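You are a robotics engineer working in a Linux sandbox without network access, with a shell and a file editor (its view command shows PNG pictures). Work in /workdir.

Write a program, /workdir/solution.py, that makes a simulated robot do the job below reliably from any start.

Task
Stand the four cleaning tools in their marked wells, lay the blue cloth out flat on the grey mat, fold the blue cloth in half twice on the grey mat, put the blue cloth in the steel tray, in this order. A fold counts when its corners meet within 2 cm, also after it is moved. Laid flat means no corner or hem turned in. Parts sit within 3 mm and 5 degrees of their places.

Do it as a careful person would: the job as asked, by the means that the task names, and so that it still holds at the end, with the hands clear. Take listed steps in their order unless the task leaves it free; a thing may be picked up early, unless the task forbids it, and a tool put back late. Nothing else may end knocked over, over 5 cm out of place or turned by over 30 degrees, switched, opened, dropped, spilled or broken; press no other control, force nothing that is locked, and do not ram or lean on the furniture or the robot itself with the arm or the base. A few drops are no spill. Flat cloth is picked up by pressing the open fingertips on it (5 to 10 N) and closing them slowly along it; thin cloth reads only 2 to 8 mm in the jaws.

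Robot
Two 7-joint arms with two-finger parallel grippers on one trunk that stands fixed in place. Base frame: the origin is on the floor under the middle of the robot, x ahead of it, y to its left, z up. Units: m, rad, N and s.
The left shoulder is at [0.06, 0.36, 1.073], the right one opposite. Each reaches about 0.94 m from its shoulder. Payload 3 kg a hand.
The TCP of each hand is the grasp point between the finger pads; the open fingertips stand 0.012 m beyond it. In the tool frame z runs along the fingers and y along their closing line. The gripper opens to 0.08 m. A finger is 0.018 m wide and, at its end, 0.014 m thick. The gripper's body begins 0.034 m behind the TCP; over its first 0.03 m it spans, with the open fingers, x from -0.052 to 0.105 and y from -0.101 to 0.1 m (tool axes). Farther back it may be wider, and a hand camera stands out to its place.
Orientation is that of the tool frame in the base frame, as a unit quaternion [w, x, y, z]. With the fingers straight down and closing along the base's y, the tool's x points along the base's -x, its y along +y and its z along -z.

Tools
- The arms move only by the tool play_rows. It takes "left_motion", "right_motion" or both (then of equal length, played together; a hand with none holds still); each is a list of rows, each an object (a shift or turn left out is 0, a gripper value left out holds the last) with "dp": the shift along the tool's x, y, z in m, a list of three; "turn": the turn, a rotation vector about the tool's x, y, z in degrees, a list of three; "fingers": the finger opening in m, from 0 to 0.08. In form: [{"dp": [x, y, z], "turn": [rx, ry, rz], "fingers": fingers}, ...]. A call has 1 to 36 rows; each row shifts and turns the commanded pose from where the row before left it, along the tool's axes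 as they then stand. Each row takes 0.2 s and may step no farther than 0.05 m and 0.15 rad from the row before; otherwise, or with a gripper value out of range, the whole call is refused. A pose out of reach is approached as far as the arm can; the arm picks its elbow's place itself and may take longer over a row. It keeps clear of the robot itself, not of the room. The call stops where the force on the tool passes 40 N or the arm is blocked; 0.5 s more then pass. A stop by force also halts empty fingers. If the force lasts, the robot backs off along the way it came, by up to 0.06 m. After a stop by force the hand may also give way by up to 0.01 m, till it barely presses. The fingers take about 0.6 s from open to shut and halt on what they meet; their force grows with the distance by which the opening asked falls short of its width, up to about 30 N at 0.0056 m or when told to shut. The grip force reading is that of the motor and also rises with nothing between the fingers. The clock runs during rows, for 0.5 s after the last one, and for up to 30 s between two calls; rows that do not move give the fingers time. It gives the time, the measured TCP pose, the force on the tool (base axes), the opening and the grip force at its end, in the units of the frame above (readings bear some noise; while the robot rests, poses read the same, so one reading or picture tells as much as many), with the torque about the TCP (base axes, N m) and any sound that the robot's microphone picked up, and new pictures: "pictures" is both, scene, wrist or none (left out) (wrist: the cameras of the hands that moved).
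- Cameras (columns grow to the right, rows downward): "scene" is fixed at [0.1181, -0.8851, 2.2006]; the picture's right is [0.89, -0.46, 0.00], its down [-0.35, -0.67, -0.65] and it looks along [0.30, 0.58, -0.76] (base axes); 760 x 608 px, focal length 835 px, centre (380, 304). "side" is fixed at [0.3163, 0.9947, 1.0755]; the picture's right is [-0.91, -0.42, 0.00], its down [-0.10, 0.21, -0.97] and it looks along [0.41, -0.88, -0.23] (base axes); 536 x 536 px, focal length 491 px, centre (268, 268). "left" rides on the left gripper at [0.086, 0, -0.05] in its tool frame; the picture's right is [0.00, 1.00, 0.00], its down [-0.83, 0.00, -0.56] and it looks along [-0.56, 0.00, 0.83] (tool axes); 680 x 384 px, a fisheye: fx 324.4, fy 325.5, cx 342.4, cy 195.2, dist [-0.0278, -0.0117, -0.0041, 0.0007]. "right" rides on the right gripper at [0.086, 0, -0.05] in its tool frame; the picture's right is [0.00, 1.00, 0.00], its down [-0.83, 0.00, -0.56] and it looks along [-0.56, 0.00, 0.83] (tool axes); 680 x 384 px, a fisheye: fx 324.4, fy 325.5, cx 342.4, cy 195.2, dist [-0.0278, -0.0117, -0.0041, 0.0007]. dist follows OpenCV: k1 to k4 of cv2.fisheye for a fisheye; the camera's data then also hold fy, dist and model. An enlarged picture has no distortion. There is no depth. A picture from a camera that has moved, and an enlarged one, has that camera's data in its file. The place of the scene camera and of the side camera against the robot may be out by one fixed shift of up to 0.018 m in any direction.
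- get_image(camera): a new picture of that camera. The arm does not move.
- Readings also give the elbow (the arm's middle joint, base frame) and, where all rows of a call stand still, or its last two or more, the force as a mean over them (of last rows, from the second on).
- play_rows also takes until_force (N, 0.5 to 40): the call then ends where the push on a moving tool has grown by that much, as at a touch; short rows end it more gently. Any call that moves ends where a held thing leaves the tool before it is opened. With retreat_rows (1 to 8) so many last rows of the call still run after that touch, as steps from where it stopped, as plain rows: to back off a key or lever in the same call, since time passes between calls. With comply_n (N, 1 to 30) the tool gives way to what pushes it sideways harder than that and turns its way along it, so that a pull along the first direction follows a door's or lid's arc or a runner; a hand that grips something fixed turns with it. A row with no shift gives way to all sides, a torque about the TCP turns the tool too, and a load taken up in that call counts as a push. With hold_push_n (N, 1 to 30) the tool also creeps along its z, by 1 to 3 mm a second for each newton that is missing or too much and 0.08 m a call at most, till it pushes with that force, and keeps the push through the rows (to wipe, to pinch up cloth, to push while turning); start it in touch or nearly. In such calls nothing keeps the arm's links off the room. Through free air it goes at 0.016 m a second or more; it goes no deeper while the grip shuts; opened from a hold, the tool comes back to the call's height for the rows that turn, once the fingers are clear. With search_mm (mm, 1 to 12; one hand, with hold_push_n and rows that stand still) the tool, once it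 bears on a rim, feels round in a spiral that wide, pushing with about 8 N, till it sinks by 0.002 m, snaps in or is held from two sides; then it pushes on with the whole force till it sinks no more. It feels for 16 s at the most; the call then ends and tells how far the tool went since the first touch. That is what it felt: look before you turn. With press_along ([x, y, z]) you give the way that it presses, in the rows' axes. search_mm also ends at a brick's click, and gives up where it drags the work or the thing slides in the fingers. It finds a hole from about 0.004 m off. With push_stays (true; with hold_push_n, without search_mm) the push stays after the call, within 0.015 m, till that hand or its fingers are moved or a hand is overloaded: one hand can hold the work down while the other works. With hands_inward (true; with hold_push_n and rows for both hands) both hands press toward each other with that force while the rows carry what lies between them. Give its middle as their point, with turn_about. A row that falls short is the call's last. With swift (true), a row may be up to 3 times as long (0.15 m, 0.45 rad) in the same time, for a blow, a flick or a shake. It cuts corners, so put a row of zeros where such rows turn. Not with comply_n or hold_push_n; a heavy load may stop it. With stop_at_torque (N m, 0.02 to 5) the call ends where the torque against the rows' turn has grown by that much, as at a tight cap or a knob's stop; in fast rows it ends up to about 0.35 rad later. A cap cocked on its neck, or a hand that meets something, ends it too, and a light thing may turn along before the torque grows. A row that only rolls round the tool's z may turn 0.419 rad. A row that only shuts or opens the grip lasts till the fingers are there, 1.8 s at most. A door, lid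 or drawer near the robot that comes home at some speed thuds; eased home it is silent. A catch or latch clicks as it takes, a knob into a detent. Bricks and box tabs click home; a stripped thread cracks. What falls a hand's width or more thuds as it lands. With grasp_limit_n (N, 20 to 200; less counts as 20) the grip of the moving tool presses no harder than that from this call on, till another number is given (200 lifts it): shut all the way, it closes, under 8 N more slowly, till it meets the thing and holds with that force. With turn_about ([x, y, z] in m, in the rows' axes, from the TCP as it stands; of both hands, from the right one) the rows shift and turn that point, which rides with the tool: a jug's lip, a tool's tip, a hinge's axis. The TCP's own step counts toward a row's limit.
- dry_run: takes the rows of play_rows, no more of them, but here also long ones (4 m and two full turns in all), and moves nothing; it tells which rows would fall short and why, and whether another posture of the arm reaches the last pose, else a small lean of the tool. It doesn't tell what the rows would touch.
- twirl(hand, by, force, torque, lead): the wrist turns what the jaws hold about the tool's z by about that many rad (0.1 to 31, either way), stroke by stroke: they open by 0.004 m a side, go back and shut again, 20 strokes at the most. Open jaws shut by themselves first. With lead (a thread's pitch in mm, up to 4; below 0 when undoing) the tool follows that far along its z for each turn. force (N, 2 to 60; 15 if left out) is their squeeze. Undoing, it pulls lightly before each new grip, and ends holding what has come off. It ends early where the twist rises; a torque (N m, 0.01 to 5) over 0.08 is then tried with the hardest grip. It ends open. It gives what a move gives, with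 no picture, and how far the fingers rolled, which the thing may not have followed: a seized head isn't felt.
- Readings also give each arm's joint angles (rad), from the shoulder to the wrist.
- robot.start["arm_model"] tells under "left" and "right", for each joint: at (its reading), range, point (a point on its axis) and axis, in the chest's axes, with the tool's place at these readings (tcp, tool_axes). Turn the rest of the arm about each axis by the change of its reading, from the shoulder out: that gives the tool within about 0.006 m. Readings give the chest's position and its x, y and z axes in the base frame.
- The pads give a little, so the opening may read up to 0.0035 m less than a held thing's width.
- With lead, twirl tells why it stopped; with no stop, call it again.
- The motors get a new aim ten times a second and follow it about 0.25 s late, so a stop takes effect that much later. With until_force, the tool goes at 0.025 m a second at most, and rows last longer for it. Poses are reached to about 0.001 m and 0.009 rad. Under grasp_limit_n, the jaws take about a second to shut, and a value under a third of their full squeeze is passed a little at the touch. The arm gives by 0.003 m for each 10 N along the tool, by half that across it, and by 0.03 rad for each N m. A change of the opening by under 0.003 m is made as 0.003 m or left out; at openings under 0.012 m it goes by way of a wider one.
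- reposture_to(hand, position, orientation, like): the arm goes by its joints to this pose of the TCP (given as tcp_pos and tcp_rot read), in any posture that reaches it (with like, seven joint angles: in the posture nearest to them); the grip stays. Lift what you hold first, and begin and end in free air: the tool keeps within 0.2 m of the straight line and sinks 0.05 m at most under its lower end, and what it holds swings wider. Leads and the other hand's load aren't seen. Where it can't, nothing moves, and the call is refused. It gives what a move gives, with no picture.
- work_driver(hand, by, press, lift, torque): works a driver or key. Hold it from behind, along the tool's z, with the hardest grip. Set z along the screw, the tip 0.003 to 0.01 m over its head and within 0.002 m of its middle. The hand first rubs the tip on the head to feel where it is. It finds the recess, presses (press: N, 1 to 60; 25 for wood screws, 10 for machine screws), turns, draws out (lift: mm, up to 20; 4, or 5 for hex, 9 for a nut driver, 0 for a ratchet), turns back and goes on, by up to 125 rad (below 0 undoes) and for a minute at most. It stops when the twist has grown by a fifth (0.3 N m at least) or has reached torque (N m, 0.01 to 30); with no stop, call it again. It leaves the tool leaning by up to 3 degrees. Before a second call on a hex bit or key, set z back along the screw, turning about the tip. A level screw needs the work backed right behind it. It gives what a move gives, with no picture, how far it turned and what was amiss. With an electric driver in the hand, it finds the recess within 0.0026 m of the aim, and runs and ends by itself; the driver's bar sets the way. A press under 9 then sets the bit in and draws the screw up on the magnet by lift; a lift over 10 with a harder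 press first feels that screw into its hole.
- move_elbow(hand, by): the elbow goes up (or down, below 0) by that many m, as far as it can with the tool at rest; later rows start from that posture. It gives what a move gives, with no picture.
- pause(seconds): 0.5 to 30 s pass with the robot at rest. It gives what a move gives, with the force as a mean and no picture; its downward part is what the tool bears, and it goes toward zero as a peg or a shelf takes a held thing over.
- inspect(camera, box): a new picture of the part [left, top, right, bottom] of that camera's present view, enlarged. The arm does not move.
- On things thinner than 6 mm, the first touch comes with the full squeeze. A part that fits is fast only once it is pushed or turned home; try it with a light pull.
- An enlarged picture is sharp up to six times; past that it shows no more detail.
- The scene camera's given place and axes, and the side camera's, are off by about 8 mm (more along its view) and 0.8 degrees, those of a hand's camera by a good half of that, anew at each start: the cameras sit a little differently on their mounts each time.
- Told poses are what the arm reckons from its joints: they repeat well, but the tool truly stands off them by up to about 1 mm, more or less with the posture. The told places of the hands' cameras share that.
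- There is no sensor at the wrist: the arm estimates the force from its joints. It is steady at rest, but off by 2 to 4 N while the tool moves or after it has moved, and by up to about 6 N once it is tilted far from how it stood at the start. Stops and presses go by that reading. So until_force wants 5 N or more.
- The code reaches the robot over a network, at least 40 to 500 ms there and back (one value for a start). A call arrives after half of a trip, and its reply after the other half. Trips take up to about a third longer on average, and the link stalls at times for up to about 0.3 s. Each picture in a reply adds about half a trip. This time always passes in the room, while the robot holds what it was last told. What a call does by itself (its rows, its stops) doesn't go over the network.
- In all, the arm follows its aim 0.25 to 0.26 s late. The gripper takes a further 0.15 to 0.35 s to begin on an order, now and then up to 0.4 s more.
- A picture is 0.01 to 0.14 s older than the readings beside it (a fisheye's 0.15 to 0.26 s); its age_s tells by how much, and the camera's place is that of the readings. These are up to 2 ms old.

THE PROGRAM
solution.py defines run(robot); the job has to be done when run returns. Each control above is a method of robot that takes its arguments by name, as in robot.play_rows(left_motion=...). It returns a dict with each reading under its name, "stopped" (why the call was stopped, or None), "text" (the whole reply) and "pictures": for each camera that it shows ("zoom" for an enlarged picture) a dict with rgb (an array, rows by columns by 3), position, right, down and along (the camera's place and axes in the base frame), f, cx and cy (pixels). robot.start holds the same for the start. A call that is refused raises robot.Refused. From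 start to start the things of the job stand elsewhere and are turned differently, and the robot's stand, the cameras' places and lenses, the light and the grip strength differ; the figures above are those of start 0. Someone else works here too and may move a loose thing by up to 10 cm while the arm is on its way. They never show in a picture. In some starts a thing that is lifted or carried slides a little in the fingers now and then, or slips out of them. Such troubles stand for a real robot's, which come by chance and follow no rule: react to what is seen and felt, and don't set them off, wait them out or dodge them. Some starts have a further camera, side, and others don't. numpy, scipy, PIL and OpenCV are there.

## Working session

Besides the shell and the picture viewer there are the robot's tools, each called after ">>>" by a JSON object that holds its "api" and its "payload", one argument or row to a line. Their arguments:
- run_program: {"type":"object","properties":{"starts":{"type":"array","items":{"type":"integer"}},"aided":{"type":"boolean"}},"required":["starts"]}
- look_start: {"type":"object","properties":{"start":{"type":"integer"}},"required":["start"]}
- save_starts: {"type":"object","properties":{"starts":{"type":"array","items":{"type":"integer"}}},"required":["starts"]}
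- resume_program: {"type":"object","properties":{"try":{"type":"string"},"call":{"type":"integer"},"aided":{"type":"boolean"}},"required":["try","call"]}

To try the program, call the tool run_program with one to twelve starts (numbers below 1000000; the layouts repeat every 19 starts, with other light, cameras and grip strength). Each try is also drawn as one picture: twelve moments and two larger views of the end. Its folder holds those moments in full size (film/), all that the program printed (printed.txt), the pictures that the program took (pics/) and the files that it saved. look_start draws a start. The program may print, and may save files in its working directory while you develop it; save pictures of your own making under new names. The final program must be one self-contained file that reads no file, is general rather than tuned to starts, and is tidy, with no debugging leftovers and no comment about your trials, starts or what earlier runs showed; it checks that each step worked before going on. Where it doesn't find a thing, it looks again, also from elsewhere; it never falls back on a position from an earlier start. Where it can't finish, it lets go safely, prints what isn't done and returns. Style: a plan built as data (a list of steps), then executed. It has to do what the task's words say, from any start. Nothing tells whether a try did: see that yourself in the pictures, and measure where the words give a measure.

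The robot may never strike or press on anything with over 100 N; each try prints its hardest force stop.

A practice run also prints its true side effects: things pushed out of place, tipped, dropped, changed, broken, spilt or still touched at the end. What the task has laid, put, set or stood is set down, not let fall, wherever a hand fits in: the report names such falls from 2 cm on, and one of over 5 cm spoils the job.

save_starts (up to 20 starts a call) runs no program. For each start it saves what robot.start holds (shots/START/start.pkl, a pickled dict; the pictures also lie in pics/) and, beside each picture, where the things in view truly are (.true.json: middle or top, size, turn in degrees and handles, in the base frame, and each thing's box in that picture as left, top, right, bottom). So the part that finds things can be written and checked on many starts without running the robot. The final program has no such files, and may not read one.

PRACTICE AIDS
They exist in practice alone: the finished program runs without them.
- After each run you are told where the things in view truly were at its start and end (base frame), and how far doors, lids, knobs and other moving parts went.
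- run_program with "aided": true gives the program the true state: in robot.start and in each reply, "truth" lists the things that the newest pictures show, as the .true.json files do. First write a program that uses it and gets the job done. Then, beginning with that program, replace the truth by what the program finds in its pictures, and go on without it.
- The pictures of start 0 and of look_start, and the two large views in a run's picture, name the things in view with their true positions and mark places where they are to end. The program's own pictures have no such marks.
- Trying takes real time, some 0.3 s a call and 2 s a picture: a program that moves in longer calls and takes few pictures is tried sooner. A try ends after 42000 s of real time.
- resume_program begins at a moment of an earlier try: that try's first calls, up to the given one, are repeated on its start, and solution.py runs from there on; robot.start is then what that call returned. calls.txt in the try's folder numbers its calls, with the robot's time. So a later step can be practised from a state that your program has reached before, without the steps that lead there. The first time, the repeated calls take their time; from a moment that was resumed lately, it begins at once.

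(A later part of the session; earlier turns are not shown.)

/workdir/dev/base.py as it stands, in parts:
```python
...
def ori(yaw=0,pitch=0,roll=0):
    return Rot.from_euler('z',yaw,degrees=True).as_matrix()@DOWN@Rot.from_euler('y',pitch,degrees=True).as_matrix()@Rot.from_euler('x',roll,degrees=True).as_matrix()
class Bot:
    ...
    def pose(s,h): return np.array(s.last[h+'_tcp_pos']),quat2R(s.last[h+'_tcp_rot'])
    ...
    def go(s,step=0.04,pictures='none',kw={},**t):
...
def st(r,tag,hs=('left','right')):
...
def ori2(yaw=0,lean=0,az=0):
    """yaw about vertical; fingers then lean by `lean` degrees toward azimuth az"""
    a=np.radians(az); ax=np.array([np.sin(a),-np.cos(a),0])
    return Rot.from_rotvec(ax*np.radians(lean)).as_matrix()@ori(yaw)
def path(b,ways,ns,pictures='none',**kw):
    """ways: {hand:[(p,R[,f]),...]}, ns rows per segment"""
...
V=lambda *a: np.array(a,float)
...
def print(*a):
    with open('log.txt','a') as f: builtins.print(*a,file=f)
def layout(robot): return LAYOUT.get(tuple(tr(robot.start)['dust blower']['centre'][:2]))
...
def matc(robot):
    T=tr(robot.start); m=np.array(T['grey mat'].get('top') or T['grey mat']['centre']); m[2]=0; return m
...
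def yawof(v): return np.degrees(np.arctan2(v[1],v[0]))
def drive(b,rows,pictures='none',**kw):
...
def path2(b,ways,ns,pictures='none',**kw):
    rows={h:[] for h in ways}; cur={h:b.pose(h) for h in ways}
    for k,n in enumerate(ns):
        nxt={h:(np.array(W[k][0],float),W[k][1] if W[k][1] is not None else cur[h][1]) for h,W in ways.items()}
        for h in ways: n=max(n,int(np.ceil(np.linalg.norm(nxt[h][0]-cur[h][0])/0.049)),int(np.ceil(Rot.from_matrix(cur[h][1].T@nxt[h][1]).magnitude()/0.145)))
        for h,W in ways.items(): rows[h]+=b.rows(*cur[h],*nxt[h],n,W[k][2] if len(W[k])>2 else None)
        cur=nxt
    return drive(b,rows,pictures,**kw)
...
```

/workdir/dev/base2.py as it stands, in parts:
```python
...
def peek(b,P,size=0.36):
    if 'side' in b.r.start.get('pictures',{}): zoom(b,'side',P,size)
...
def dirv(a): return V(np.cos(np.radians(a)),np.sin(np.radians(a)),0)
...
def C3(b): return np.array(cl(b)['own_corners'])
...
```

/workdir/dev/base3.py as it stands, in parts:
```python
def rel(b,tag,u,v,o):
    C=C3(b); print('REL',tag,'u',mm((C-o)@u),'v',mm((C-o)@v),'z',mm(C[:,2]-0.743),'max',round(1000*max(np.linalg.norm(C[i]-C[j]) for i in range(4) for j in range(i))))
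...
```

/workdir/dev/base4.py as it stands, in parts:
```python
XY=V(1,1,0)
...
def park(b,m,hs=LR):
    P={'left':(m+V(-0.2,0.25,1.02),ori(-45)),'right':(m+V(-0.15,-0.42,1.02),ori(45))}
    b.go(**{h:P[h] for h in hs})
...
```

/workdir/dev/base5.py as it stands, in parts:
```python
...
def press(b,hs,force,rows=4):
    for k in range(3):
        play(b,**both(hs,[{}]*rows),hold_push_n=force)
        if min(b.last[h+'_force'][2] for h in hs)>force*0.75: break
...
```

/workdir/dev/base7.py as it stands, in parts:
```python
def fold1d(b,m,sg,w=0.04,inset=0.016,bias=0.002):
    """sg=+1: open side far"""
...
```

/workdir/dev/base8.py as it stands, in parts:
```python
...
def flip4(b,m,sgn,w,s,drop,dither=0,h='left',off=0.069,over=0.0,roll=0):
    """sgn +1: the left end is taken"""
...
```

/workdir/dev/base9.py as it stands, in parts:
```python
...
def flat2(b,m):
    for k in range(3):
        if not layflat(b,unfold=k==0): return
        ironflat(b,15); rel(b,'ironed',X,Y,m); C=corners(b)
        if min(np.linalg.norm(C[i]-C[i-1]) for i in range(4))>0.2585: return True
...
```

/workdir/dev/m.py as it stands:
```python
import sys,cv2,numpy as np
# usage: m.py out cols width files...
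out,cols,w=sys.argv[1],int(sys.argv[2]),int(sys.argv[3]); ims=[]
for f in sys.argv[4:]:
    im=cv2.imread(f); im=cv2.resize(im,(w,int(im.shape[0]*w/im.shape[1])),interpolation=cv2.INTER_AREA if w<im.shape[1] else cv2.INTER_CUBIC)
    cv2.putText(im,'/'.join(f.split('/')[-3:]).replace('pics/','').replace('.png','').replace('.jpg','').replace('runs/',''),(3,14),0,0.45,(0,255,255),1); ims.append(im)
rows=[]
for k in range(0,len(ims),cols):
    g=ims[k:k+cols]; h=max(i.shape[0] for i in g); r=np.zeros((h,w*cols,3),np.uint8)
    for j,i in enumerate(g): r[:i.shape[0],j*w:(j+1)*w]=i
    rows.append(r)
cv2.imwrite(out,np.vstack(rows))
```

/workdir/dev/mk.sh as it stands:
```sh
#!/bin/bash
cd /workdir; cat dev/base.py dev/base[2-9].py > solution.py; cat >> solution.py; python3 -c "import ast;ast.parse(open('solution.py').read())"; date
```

View /tmp/a.png

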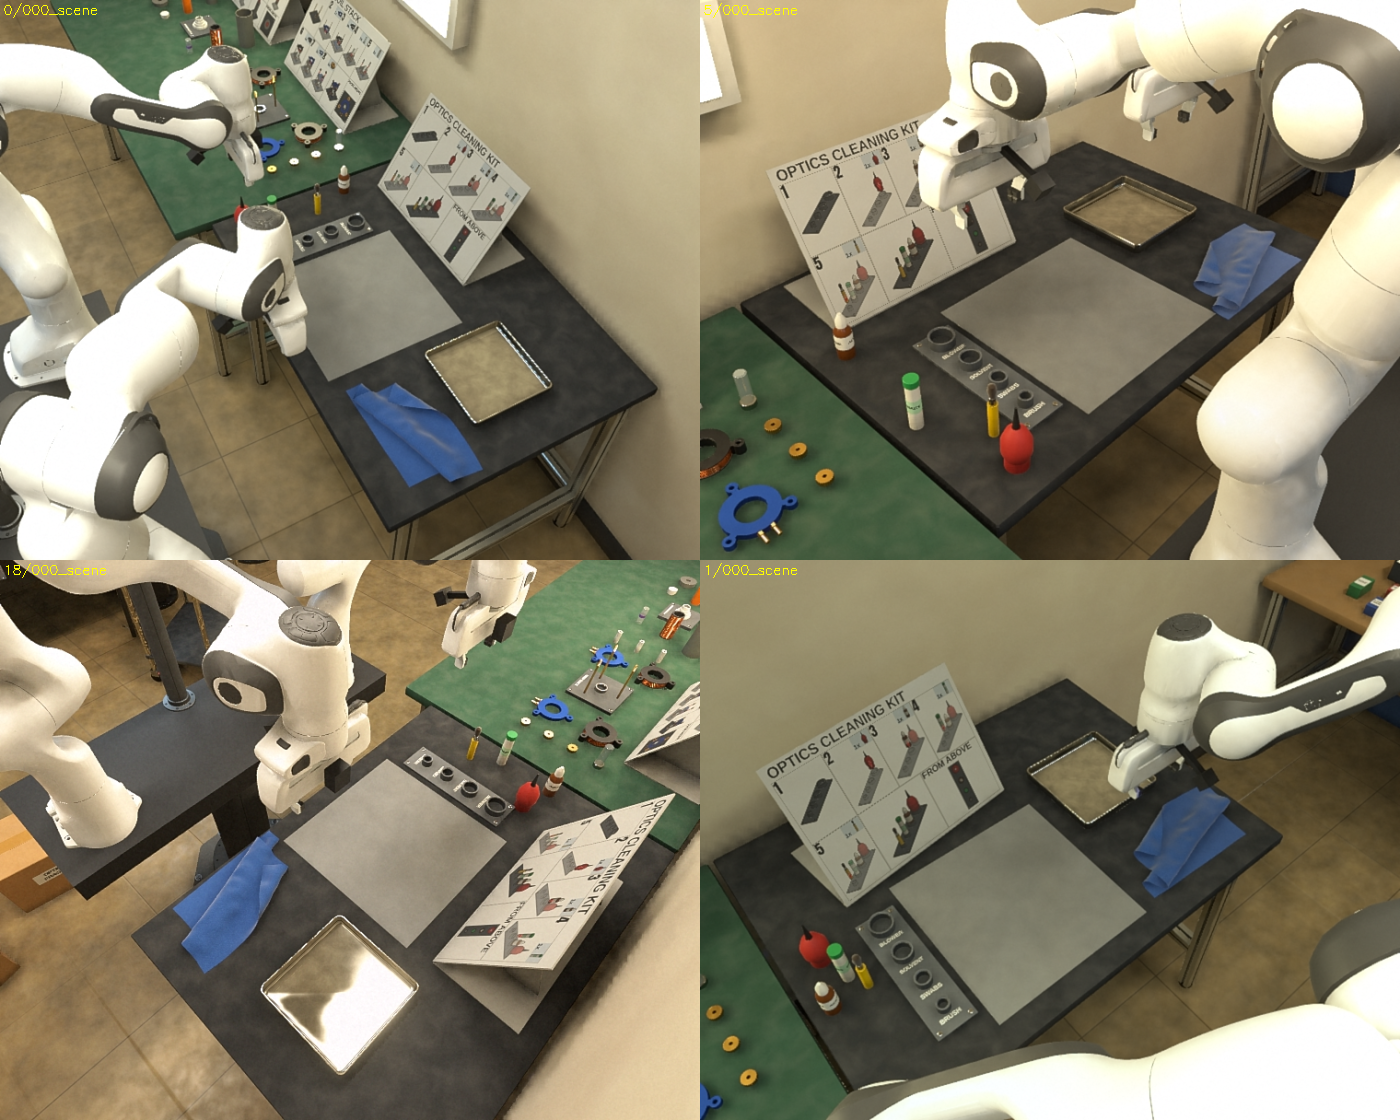

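```bash
cd /workdir; python3 - <<'EOF'
import pickle,numpy as np
def hit(s,u,v,z=0.74):
    c=pickle.load(open(f'shots/{s}/start.pkl','rb'))['pictures']['scene']; k=c['rgb'].shape[1]/700
    d=np.array(c['along'])+np.array(c['right'])*(u*k-c['cx'])/c['f']+np.array(c['down'])*(v*k-c['cy'])/c['f']; p=np.array(c['position'])
    return (p+d*(z-p[2])/d[2])[:2]
for s,m,pts in [(0,(.718,.165),[(392,528),(657,390)]),(5,(.568,.115),[(1082-700,142),(997-700,527),(741-700,300)]),(18,(.568,.065),[(131,935-560),(385,683-560)]),(1,(.668,.215),[(1281-700,836-560),(1066-700,679-560),(713-700,860-560)])]:
    print(s,[np.round(hit(s,*p)-m,3).tolist() for p in pts], [np.round(hit(s,*p),3).tolist() for p in pts])
EOF
python3 dev/m.py /tmp/a.png 5 330 $(for i in 2 3 4 6 7 8 9 10 11 12 13 14 15 16 17; do echo shots/$i/pics/000_scene.png; done)
```

```text
0 [[-0.246, -0.548], [0.434, -0.545]] [[0.472, -0.383], [1.152, -0.38]]
5 [[0.462, -0.493], [-0.229, 0.431], [0.476, 0.43]] [[1.03, -0.378], [0.339, 0.546], [1.044, 0.545]]
18 [[-0.23, -0.543], [-0.367, 0.369]] [[0.338, -0.478], [0.201, 0.434]]
1 [[-0.236, -0.507], [0.447, -0.502], [0.454, 0.426]] [[0.432, -0.292], [1.115, -0.287], [1.122, 0.641]]
```

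View /tmp/a.png

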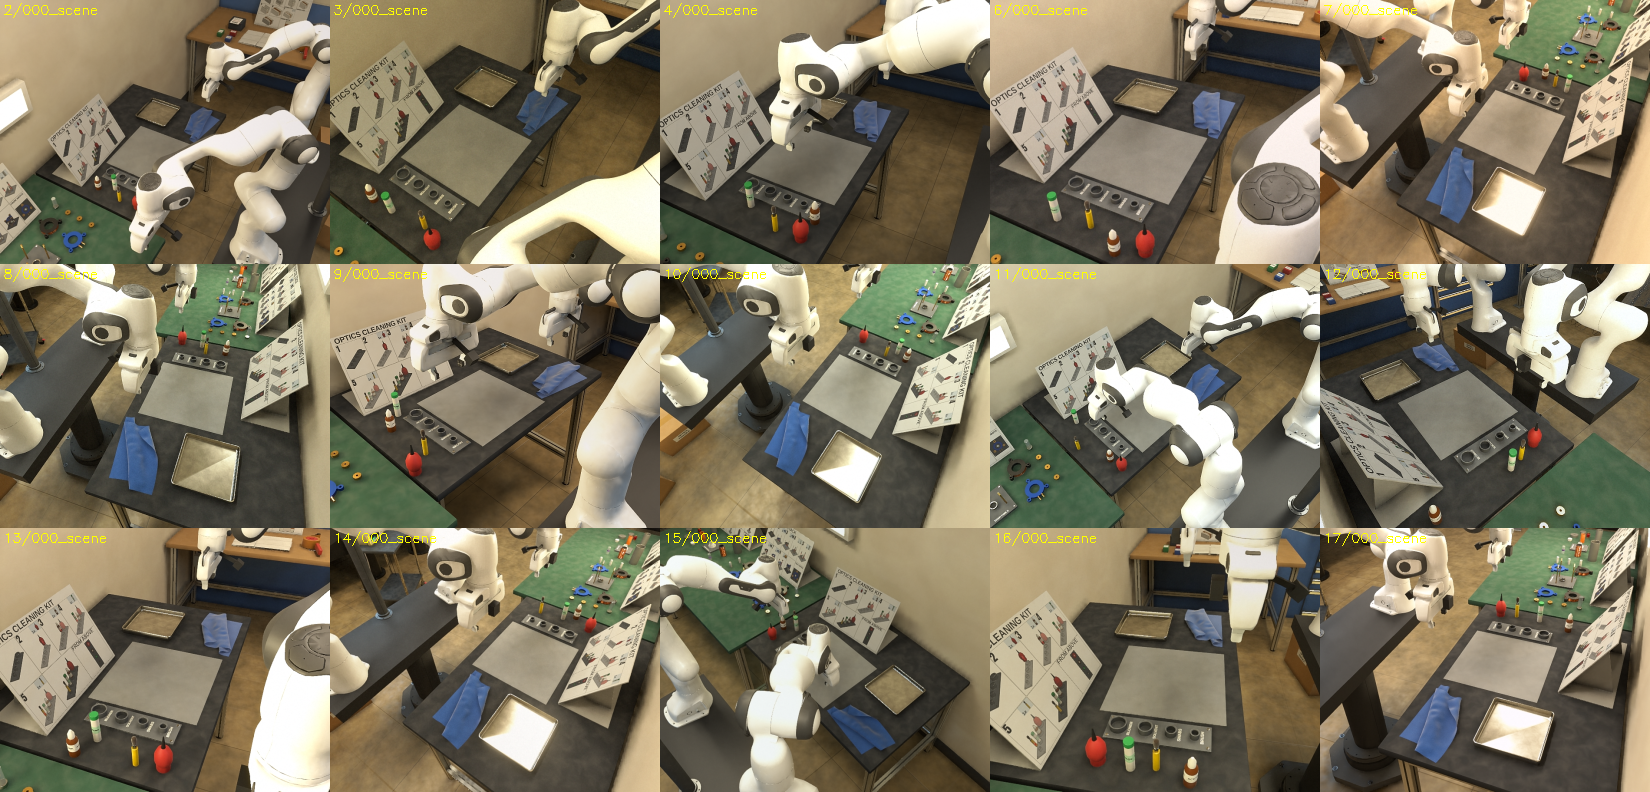

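```bash
cd /workdir; cat runs/025_start6/pics/013_right.json; echo; cat runs/025_start6/pics/000_scene.json; echo; ls runs/025_start6/pics | tr '\n' ' '; python3 - <<'EOF'
import pickle
s=pickle.load(open('/workdir/shots/0/start.pkl','rb'))
print({k:v for k,v in s['pictures']['left'].items() if k!='rgb'})
EOF
cat > dev/cam.py <<'EOF'
import numpy as np, cv2, json
def load(f):
    c=json.load(open(f.replace('.png','.json'))); c['rgb']=cv2.imread(f)[:,:,::-1]; return c
def project(c,P):
    d=np.asarray(P,float)-np.array(c['position']); x,y,z=d@np.array(c['right']),d@np.array(c['down']),d@np.array(c['along'])
    if c.get('model')=='fisheye':
        r=np.hypot(x,y)+1e-12; t=np.arctan2(r,z); k=c['dist']; s=t*(1+k[0]*t**2+k[1]*t**4+k[2]*t**6+k[3]*t**8)/r
        s=np.where(t<1.35,s,1e6)
    else: s=1/np.maximum(z,1e-6)
    return np.stack([c['cx']+c['f']*x*s,c['cy']+c.get('fy',c['f'])*y*s],-1)
def top(c,x0,x1,y0,y1,z,res):
    xs=np.arange(x1,x0,-res); ys=np.arange(y1,y0,-res); Xg,Yg=np.meshgrid(xs,ys,indexing='ij')
    uv=project(c,np.stack([Xg,Yg,np.full_like(Xg,z)],-1)).astype(np.float32)
    return cv2.remap(np.ascontiguousarray(c['rgb']),uv[...,0],uv[...,1],cv2.INTER_LINEAR)
EOF
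```

```text
{"position": [0.5812, -0.4073, 0.8031], "right": [-0.9994, -0.0335, -0.0021], "down": [-0.0287, 0.8229, 0.5674], "along": [-0.0173, 0.5672, -0.8234], "f": 324.4, "cx": 342.4, "cy": 195.2, "fy": 325.5, "dist": [-0.0278, -0.0117, -0.0041, 0.0007], "model": "fisheye", "age_s": 0.196}
{"position": [0.3035, 0.9505, 1.5553], "right": [-0.8993, -0.4374, 0.0], "down": [-0.2665, 0.5479, -0.793], "along": [0.3469, -0.7131, -0.6092], "f": 821.2, "cx": 380.0, "cy": 304.0, "age_s": 0.094}
000_left.json 000_left.png 000_right.json 000_right.png 000_scene.json 000_scene.png 000_side.json 000_side.png 013_left.json 013_left.png 013_right.json 013_right.png 020_left.json 020_left.png 020_right.json 020_right.png 040_left.json 040_left.png 040_right.json 040_right.png 054_left.json 054_left.png 065_right.json 065_right.png 070_right.json 070_right.png 071_zoom.json 071_zoom.png 075_zoom.json 075_zoom.png 078_right.json 078_right.png 080_zoom.json 080_zoom.png {'position': array([0.4325, 0.3699, 1.1396]), 'right': array([7.e-04, 1.e+00, 8.e-04]), 'down': array([ 0.8262, -0.001 ,  0.5632]), 'along': array([ 5.632e-01,  3.000e-04, -8.263e-01]), 'f': 324.4, 'cx': 342.4, 'cy': 195.2, 'fy': 325.5, 'dist': array([-0.0278, -0.0117, -0.0041,  0.0007]), 'model': 'fisheye', 'age_s': 0.214}
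```

```bash
cd /workdir; python3 - <<'EOF'
import sys; sys.path.insert(0,'dev')
from cam import *
M={0:(.718,.165),1:(.668,.215),5:(.568,.115),6:(.768,.115),7:(.618,.065),9:(.668,.165)}
ims=[]
for s,m in M.items():
    c=load(f'runs/025_start{s}/pics/013_right.png')
    im=top(c,m[0]-0.3,m[0]-0.05,m[1]-0.6,m[1]-0.45,0.74,0.0005); im=(255*(im/255.)**0.5).astype(np.uint8)
    for k in range(0,300,20): cv2.line(im,(k,0),(k,10 if k%100 else 25),(255,0,0))
    for k in range(0,500,20): cv2.line(im,(0,k),(10 if k%100 else 25,k),(255,0,0))
    ims.append(im[:500,:300])
cv2.imwrite('/tmp/a.png',np.hstack(ims)[:,:,::-1])
EOF
```

```text
Traceback (most recent call last):
  File "<stdin>", line 6, in <module>
  File "/workdir/dev/cam.py", line 3, in load
    c=json.load(open(f.replace('.png','.json'))); c['rgb']=cv2.imread(f)[:,:,::-1]; return c
                ~~~~^^^^^^^^^^^^^^^^^^^^^^^^^^^
FileNotFoundError: [Errno 2] No such file or directory: 'runs/025_start0/pics/013_right.json'
```

View /tmp/a.png

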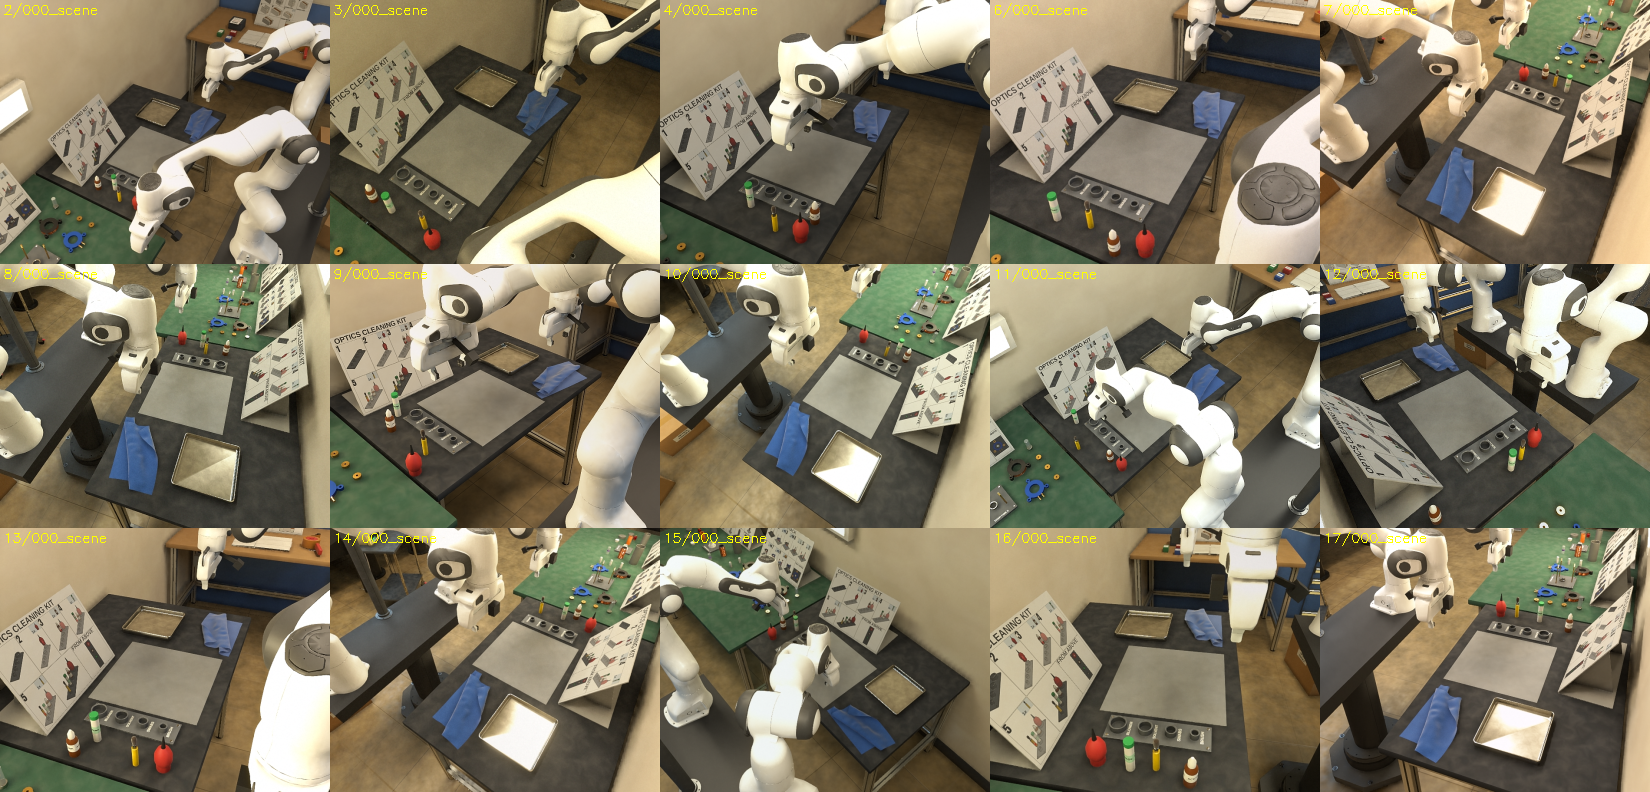

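```bash
cd /workdir; python3 - <<'EOF'
import sys,glob; sys.path.insert(0,'dev')
from cam import *
M={0:(.718,.165),1:(.668,.215),5:(.568,.115),6:(.768,.115),7:(.618,.065),9:(.668,.165)}
ims=[]
for s,m in M.items():
    c=load(sorted(glob.glob(f'runs/025_start{s}/pics/*_right.png'))[1])
    im=top(c,m[0]-0.3,m[0]-0.05,m[1]-0.6,m[1]-0.45,0.74,0.0005); im=(255*(im/255.)**0.5).astype(np.uint8)
    for k in range(0,300,20): cv2.line(im,(k,0),(k,10 if k%100 else 25),(255,0,0))
    for k in range(0,500,20): cv2.line(im,(0,k),(10 if k%100 else 25,k),(255,0,0))
    ims.append(im[:500,:300])
cv2.imwrite('/tmp/a.png',np.hstack(ims)[:,:,::-1])
EOF
```

```text
(no output)
```

View /tmp/a.png

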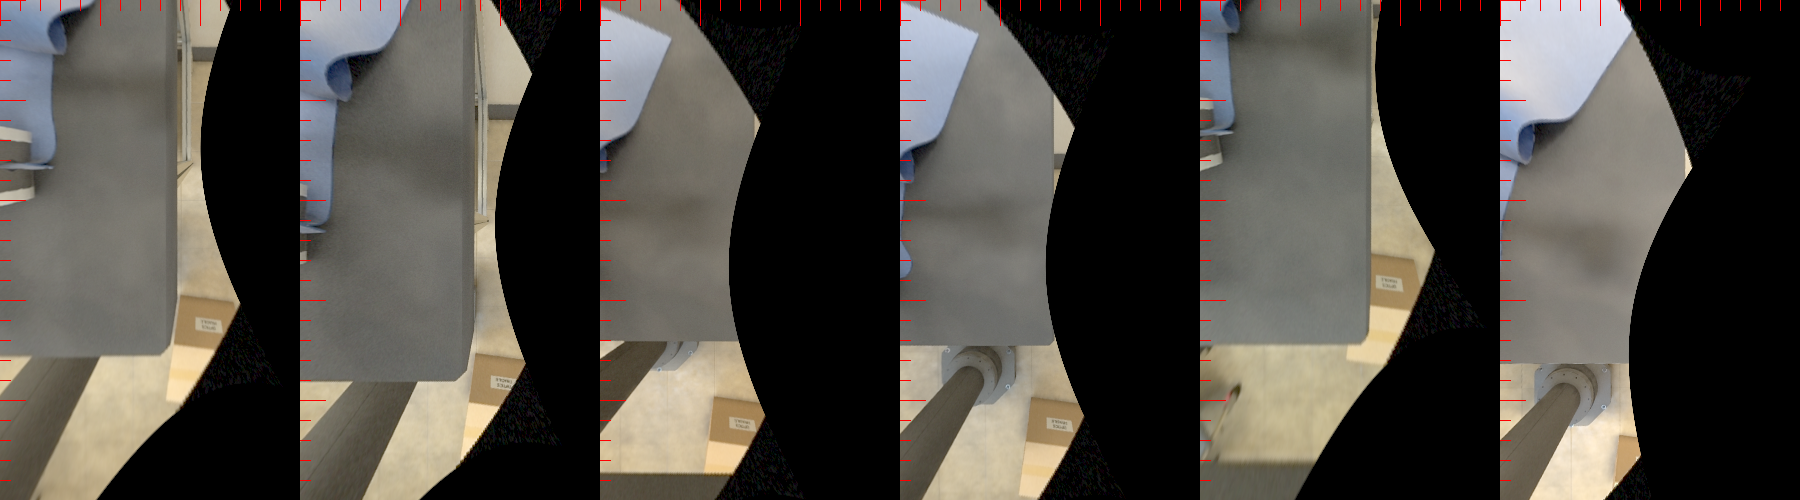

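```bash
cd /workdir; python3 - <<'EOF'
import pickle,numpy as np
for s in range(19):
    p=pickle.load(open(f'shots/{s}/start.pkl','rb'))['pictures']; print(s,np.round(p['side']['position'],2),np.round(p['scene']['position'],2),end=' | ')
EOF
cat >> dev/base9.py <<'EOF'
def edgeC(b,m,o,u,g,depth,over,th,flip=0,test=False,th1=14,ye=None,ramp=0.02):
    h='right'; T=m+V(0.145,-0.325,0); ye=m[1]-0.53; Qe=V(m[0]-0.105,ye-over+0.096,0); K=Qe-0.096*Y
    if not test:
        o=C3(b)[[0,1]].mean(0)*XY; Q=o+0.067*(g-u); turn=(-90-yawof(u-g)+180)%360-180; park(b,m,['left'])
        b.go(right=(Q+0.9*Z,ori(120)))
        Q1=V(Qe[0],Q[1]-0.12,0); y0=90-turn
        b.go(**{h:(Q+0.84*Z,ori(y0),0.07)}); b.go(**{h:(Q+0.762*Z,None)},step=0.02); press(b,[h],5)
        rows=b.rows(Q,ori(y0),Q1,ori(90),10)+b.rows(Q1,ori(90),Qe,ori(90),20)
        st(drive(b,{h:rows},hold_push_n=5),'slid',[h]); b.go(**{h:(b.pose(h)[0]+0.06*Z,None)},step=0.02,pictures='wrist')
        rel(b,'slid',X,Y,K); C=C3(b); K=V(C[:,0].mean(),C[:,1].mean(),0)
    R=ori2(180,th,90); G=K+depth*Y+0.742*Z; z=R[:,2]
    st(path2(b,{h:[(K+V(0,-0.05,0.92),ori(180),0.05),(K+V(0,-0.07,0.86),R),(G-0.07*z,R)]},[4,4,4],'wrist'),'pre',[h]); print(b.last['right_joint angles'],b.last['right_elbow'])
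    st(b.go(right=(G,R),step=0.015,pictures='wrist'),'at',[h]); rel(b,'at',X,Y,K); peek(b,G,0.25)
    st(drive(b,{h:[{'fingers':0.0}]},'wrist'),'clamp',[h]); rel(b,'clamp',X,Y,K)
    L=0.193-depth; Rm=ori2(180,35 if not flip else 0,90)
    st(path2(b,{h:[(G+0.03*Z+0.003*Y,R),(G+0.11*Z+0.045*Y,ori2(180,55,90)),(G+(L+0.04)*Z+(L-0.05)*Y,Rm)]},[3,6,8]),'hang',[h]); rel(b,'hang',X,Y,K); peek(b,G+(L-0.04)*(Y+Z),0.3)
    a=-135 if not flip else 135; d=dirv(a); y=135 if not flip else 225
    E=T+(0.096-depth-0.004)*d; W=[]
    for back,hh,t in [(L-0.02+ramp,L+0.035,40),(L-0.02+ramp,L-0.002,40),(L-0.03,L-0.03,40),(0.06,0.066,33),(0.025,0.036,22),(0,0.022,th1)]:
        W.append((E-back*d+(0.746+hh)*Z,ori2(y,t,a+180)))
    st(path2(b,{h:W[:3]},[10,3,2]),'touch',[h]); peek(b,T+0.82*Z,0.3); print(b.last['right_joint angles'])
    st(path2(b,{h:W[3:]},[6,3,3],'wrist'),'in',[h]); rel(b,'in',X,Y,T); peek(b,T+0.78*Z,0.3)
    drive(b,{h:[{'fingers':0.035}]})
    path2(b,{h:[(E+0.774*Z,None),(E+0.035*d+0.774*Z,None),(E+0.04*d+0.83*Z,None),(T+V(-0.09,0,0.9),ori(180))]},[1,5,3,5],'wrist'); rel(b,'TRAY',X,Y,T); peek(b,T+0.75*Z,0.3)
EOF
dev/mk.sh <<'EOF'
@guard
def run(robot):
    b=Bot(robot); L=layout(robot); m=matc(robot)
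    b.go(right=(V(m[0]-0.1,m[1]-0.48,0.9),ori(90)))
    edgeC(b,m,None,None,None,0.022,0.045,70,L==5,True)
EOF
```

```text
0 [0.32 0.99 1.08] [ 0.12 -0.89  2.2 ] | 1 [ 0.45 -1.09  1.33] [0.11 0.6  1.75] | 2 [ 0.16 -0.78  1.26] [-0.04  1.26  2.17] | 3 [ 0.36 -0.82  1.07] [0.21 0.76 1.7 ] | 4 [0.03 0.71 1.05] [0.2  0.99 1.63] | 5 [ 0.17 -0.81  1.14] [-0.15  0.95  1.62] | 6 [ 0.26 -1.12  1.41] [0.3  0.95 1.56] | 7 [0.15 0.79 1.2 ] [ 0.95 -0.77  1.86] | 8 [ 0.18 -0.82  1.19] [ 0.73 -0.67  1.56] | 9 [0.22 1.34 1.28] [-0.15  0.98  1.58] | 10 [ 0.55 -0.86  1.25] [ 0.92 -0.5   1.65] | 11 [0.5  0.99 1.07] [-0.13  0.83  2.25] | 12 [ 0.29 -0.82  1.18] [0.91 0.72 1.46] | 13 [0.06 1.4  1.19] [0.36 0.97 1.52] | 14 [ 0.23 -1.11  1.11] [ 0.9  -0.49  1.55] | 15 [-0.23  0.88  1.42] [-0.08 -0.75  2.21] | 16 [0.02 0.68 1.13] [0.58 0.82 1.36] | 17 [0.13 0.86 1.11] [ 0.98 -0.97  1.64] | 18 [0.11 0.76 1.29] [ 0.9  -0.44  1.63] | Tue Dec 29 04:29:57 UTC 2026
```

>>> {"api": "run_program", "payload": {
  "starts": [5,6,1],
  "aided": true
}}

```text
start 5: the program ran to its end; ended at 31 s after 14 calls; force stops 0; side effects: none; picture: runs/026_start5/film.png
truly, at the start (base frame, m): dust blower middle [0.397, 0.436, 0.797], turned -87.0 degrees; dropper bottle middle [0.774, 0.473, 0.785], turned 68.0 degrees; swab tube middle [0.562, 0.49, 0.789], turned -58.0 degrees; lens brush middle [0.464, 0.42, 0.791], turned -97.0 degrees; blue cloth middle [0.434, -0.216, 0.746], its own corners [[0.363, -0.328, 0.741], [0.521, -0.365, 0.741], [0.426, -0.135, 0.749], [0.362, -0.062, 0.741]], 51% lying open; grey mat top [0.568, 0.115, 0.742], turned -90.0 degrees; steel tray top [0.713, -0.21, 0.744], turned -90.0 degrees; steel tray middle [0.713, -0.21, 0.752],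 turned -90.0 degrees
truly, at the end (base frame, m): dust blower middle [0.397, 0.436, 0.797], turned -87.0 degrees; dropper bottle middle [0.774, 0.473, 0.785], turned 68.0 degrees; swab tube middle [0.562, 0.49, 0.789], turned -58.0 degrees; lens brush middle [0.464, 0.42, 0.791], turned -97.0 degrees; blue cloth middle [0.434, -0.216, 0.746], its own corners [[0.363, -0.328, 0.741], [0.521, -0.365, 0.741], [0.426, -0.135, 0.749], [0.362, -0.062, 0.741]], 51% lying open; grey mat top [0.568, 0.115, 0.742], turned -90.0 degrees; steel tray top [0.713, -0.21, 0.744], turned -90.0 degrees; steel tray middle [0.713, -0.21, 0.752], turned -90.0 degrees

start 6: the program ran to its end; ended at 33 s after 14 calls; force stops 0; side effects: none; picture: runs/026_start6/film.png
truly, at the start (base frame, m): dust blower middle [0.578, 0.46, 0.797], turned 70.0 degrees; dropper bottle middle [0.649, 0.495, 0.785], turned -121.0 degrees; swab tube middle [0.854, 0.47, 0.789], turned -86.0 degrees; lens brush middle [0.752, 0.453, 0.791], turned -117.0 degrees; blue cloth middle [0.628, -0.226, 0.746], its own corners [[0.56, -0.337, 0.741], [0.715, -0.374, 0.741], [0.619, -0.145, 0.749], [0.555, -0.073, 0.741]], 52% lying open; grey mat top [0.768, 0.115, 0.742], turned -90.0 degrees; steel tray top [0.913, -0.21, 0.744], turned -90.0 degrees; steel tray middle [0.913, -0.21, 0.752], turned -90.0 degrees
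truly, at the end (base frame, m): dust blower middle [0.578, 0.46, 0.797], turned 70.0 degrees; dropper bottle middle [0.649, 0.495, 0.785], turned -121.0 degrees; swab tube middle [0.854, 0.47, 0.789], turned -86.0 degrees; lens brush middle [0.752, 0.453, 0.791], turned -117.0 degrees; blue cloth middle [0.628, -0.226, 0.746], its own corners [[0.56, -0.337, 0.741], [0.715, -0.374, 0.741], [0.619, -0.145, 0.749], [0.555, -0.073, 0.741]], 52% lying open; grey mat top [0.768, 0.115, 0.742], turned -90.0 degrees; steel tray top [0.913, -0.21, 0.744], turned -90.0 degrees; steel tray middle [0.913, -0.21, 0.752], turned -90.0 degrees

start 1: the program ran to its end; ended at 30 s after 14 calls; force stops 0; side effects: none; picture: runs/026_start1/film.png
truly, at the start (base frame, m): dust blower middle [0.792, 0.562, 0.797], turned 124.0 degrees; dropper bottle middle [0.695, 0.59, 0.785], turned -121.0 degrees; swab tube middle [0.73, 0.542, 0.789], turned -91.0 degrees; lens brush middle [0.694, 0.522, 0.791], turned -84.0 degrees; blue cloth middle [0.565, -0.153, 0.746], its own corners [[0.492, -0.26, 0.741], [0.644, -0.306, 0.741], [0.561, -0.072, 0.749], [0.501, 0.004, 0.741]], 51% lying open; grey mat top [0.668, 0.215, 0.742], turned -90.0 degrees; steel tray top [0.813, -0.11, 0.744], turned -90.0 degrees; steel tray middle [0.813, -0.11, 0.752], turned -90.0 degrees
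truly, at the end (base frame, m): dust blower middle [0.792, 0.562, 0.797], turned 124.0 degrees; dropper bottle middle [0.695, 0.59, 0.785], turned -121.0 degrees; swab tube middle [0.73, 0.542, 0.789], turned -91.0 degrees; lens brush middle [0.694, 0.522, 0.791], turned -84.0 degrees; blue cloth middle [0.565, -0.153, 0.746], its own corners [[0.492, -0.26, 0.741], [0.644, -0.306, 0.741], [0.561, -0.072, 0.749], [0.501, 0.004, 0.741]], 51% lying open; grey mat top [0.668, 0.215, 0.742], turned -90.0 degrees; steel tray top [0.813, -0.11, 0.744], turned -90.0 degrees; steel tray middle [0.813, -0.11, 0.752], turned -90.0 degrees
```

```bash
cd /workdir; for s in 5 6 1; do grep -vE "cloth|REL" runs/026_start$s/log.txt | cut -c1-330; done
```

```text
[15s t=9.2] pre: r p[0.4631, -0.5039, 0.7665] F[2.5, -0.5, 1.9] o0.0502 g0.1
[1.304, -1.44, -2.093, 2.08, -0.349, 1.189, -3.574] [0.045, -0.6859, 1.074]
[19s t=10.9] at: r p[0.4633, -0.4368, 0.742] F[2.6, -2.6, 2.6] o0.0502 g0.0
[24s t=13.0] clamp: r p[0.4631, -0.4372, 0.742] F[2.5, -2.7, 2.7] o0.0 g15.4
[31s t=17.4] hang: r p[0.4623, -0.3176, 0.9529] F[0.3, -0.1, -0.4] o0.0 g15.1
[39s t=21.5] touch: r p[0.7625, -0.259, 0.8866] F[-0.4, 0.0, 2.4] o0.0 g15.4
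[2.632, -0.883, -2.211, 1.735, -1.648, 1.108, -2.756]
[45s t=24.9] in: r p[0.6627, -0.1591, 0.7691] F[1.6, -1.4, 1.1] o0.0 g15.1
[14s t=9.1] pre: r p[0.662, -0.5038, 0.766] F[2.1, -1.0, -2.9] o0.05 g0.0
[-1.196, 1.466, 0.983, 1.379, -0.016, 1.319, -3.648] [0.2411, -0.6319, 1.0601]
[19s t=11.1] at: r p[0.6634, -0.4383, 0.7424] F[3.2, 0.5, -3.9] o0.05 g0.0
[24s t=13.4] clamp: r p[0.6634, -0.4382, 0.7425] F[2.8, 0.8, -3.9] o0.0 g21.0
[30s t=17.9] hang: r p[0.6627, -0.3179, 0.953] F[0.8, 0.4, -1.6] o0.0 g21.0
[37s t=21.5] touch: r p[0.9335, -0.1652, 0.9531] F[-1.0, -1.5, -1.5] o0.0 g21.1
     ['right hand out of reach, approached as far as the arm can: row 9 (row 9: the arm is stretched; short by 0.021 m and 0.035 rad)']
[-0.03, 1.398, 0.78, 0.428, -0.278, 0.915, -2.416]
[46s t=25.7] in: r p[0.8637, -0.2594, 0.768] F[-2.2, -0.9, -1.3] o0.0 g21.2
[16s t=9.0] pre: r p[0.5629, -0.4036, 0.7657] F[2.0, -1.5, -0.6] o0.0499 g0.1
[-1.485, 1.436, 1.04, 2.0, -0.175, 0.969, -3.562] [0.158, -0.6721, 1.0739]
[20s t=10.7] at: r p[0.5629, -0.3382, 0.7426] F[2.2, -2.7, -1.6] o0.0499 g0.2
[25s t=12.5] clamp: r p[0.5629, -0.3386, 0.7426] F[2.3, -2.6, -1.1] o0.0 g14.0
[31s t=16.7] hang: r p[0.5625, -0.2166, 0.9524] F[2.4, -1.1, -2.1] o0.0 g14.1
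[38s t=20.7] touch: r p[0.8638, -0.0604, 0.8878] F[0.6, 1.4, -0.4] o0.0 g14.0
[-0.063, 1.124, 0.597, 1.206, -0.298, 0.325, -2.039]
[46s t=24.2] in: r p[0.763, -0.1592, 0.7676] F[1.3, 1.7, -1.0] o0.0 g15.2
```

View /workdir/runs/026_start6/film.png

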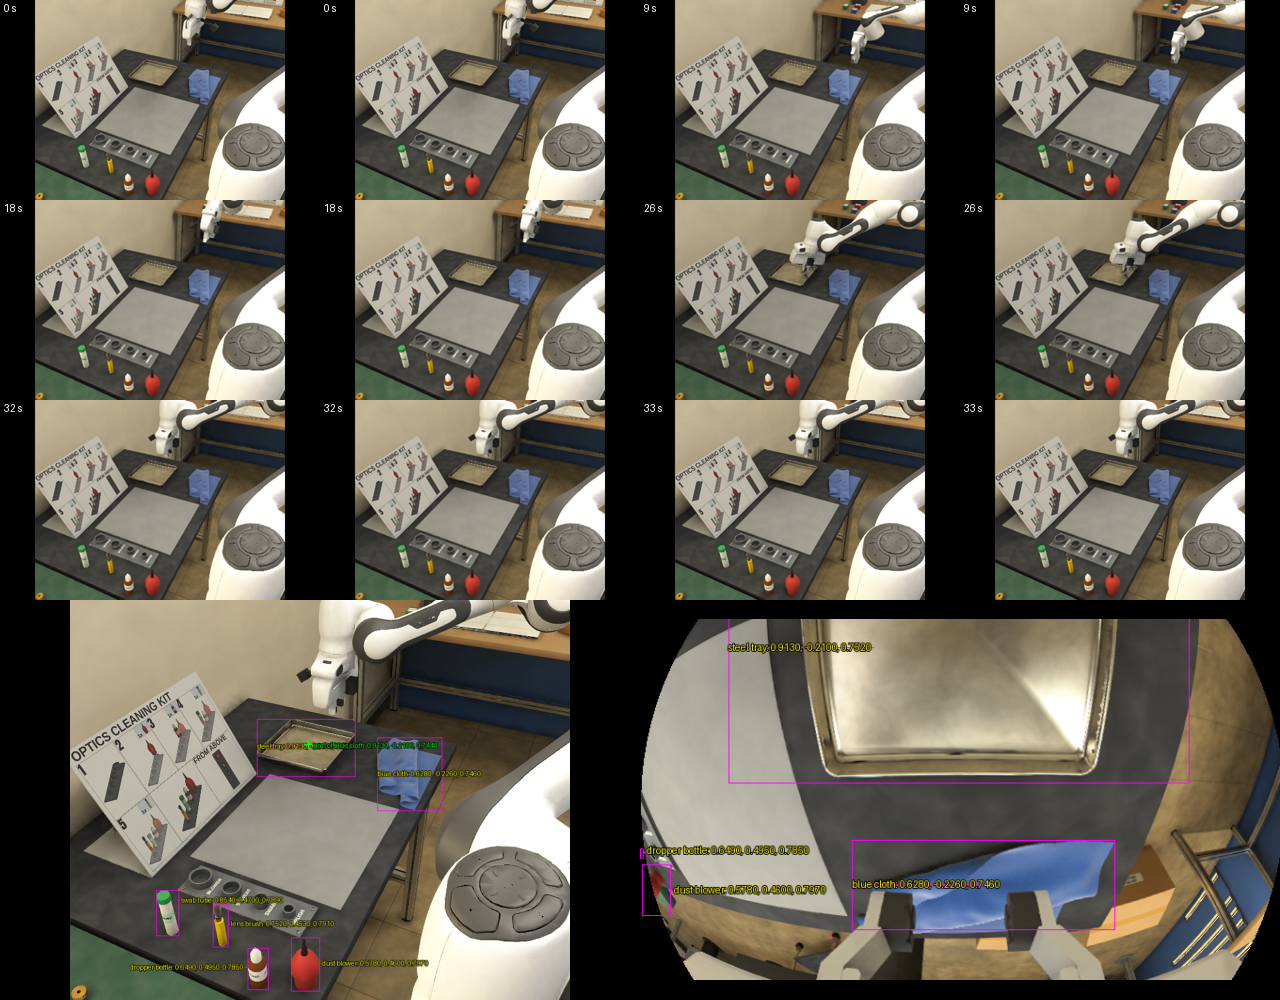

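```bash
cd /workdir; python3 - <<'EOF'
s=open('dev/base9.py').read(); i=s.find('def edgeC'); a,e=s[:i],s[i:]
e=e.replace("ori2(180,","ori2(0,").replace("ori(180),0.05","ori(0),0.05").replace("y=135 if not flip else 225","y=-45 if not flip else 45").replace("(T+V(-0.09,0,0.9),ori(180))","(T+V(-0.12,0,0.92),ori(0))")
e=e.replace("L+0.035,40),(L-0.02+ramp,L-0.002,40),(L-0.03,L-0.03,40)","L+0.035,50),(L-0.02+ramp,L-0.002,50),(L-0.03,L-0.03,48)").replace("ori2(0,35 if","ori2(0,45 if")
open('dev/base9.py','w').write(a+e)
EOF
dev/mk.sh <<'EOF'
@guard
def run(robot):
    b=Bot(robot); L=layout(robot); m=matc(robot)
    var={0:(.022,.045,70,0),1:(.03,.055,70,0),2:(.016,.04,70,0),3:(.022,.045,55,0),4:(.04,.065,70,0),5:(.022,.045,70,1),
         6:(.03,.055,70,0),7:(.03,.055,70,1),8:(.022,.045,70,0),9:(.03,.055,55,0),14:(.04,.065,70,1),11:(.022,.05,80,0)}[L]; print('var',var)
    if not flat2(b,m): return
    if not fold1d(b,m,1): return
    o,u,g=flip4(b,m,1,.041,0.0,.0015)
    edgeC(b,m,o,u,g,*var)
EOF
```

```text
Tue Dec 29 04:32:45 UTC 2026
```

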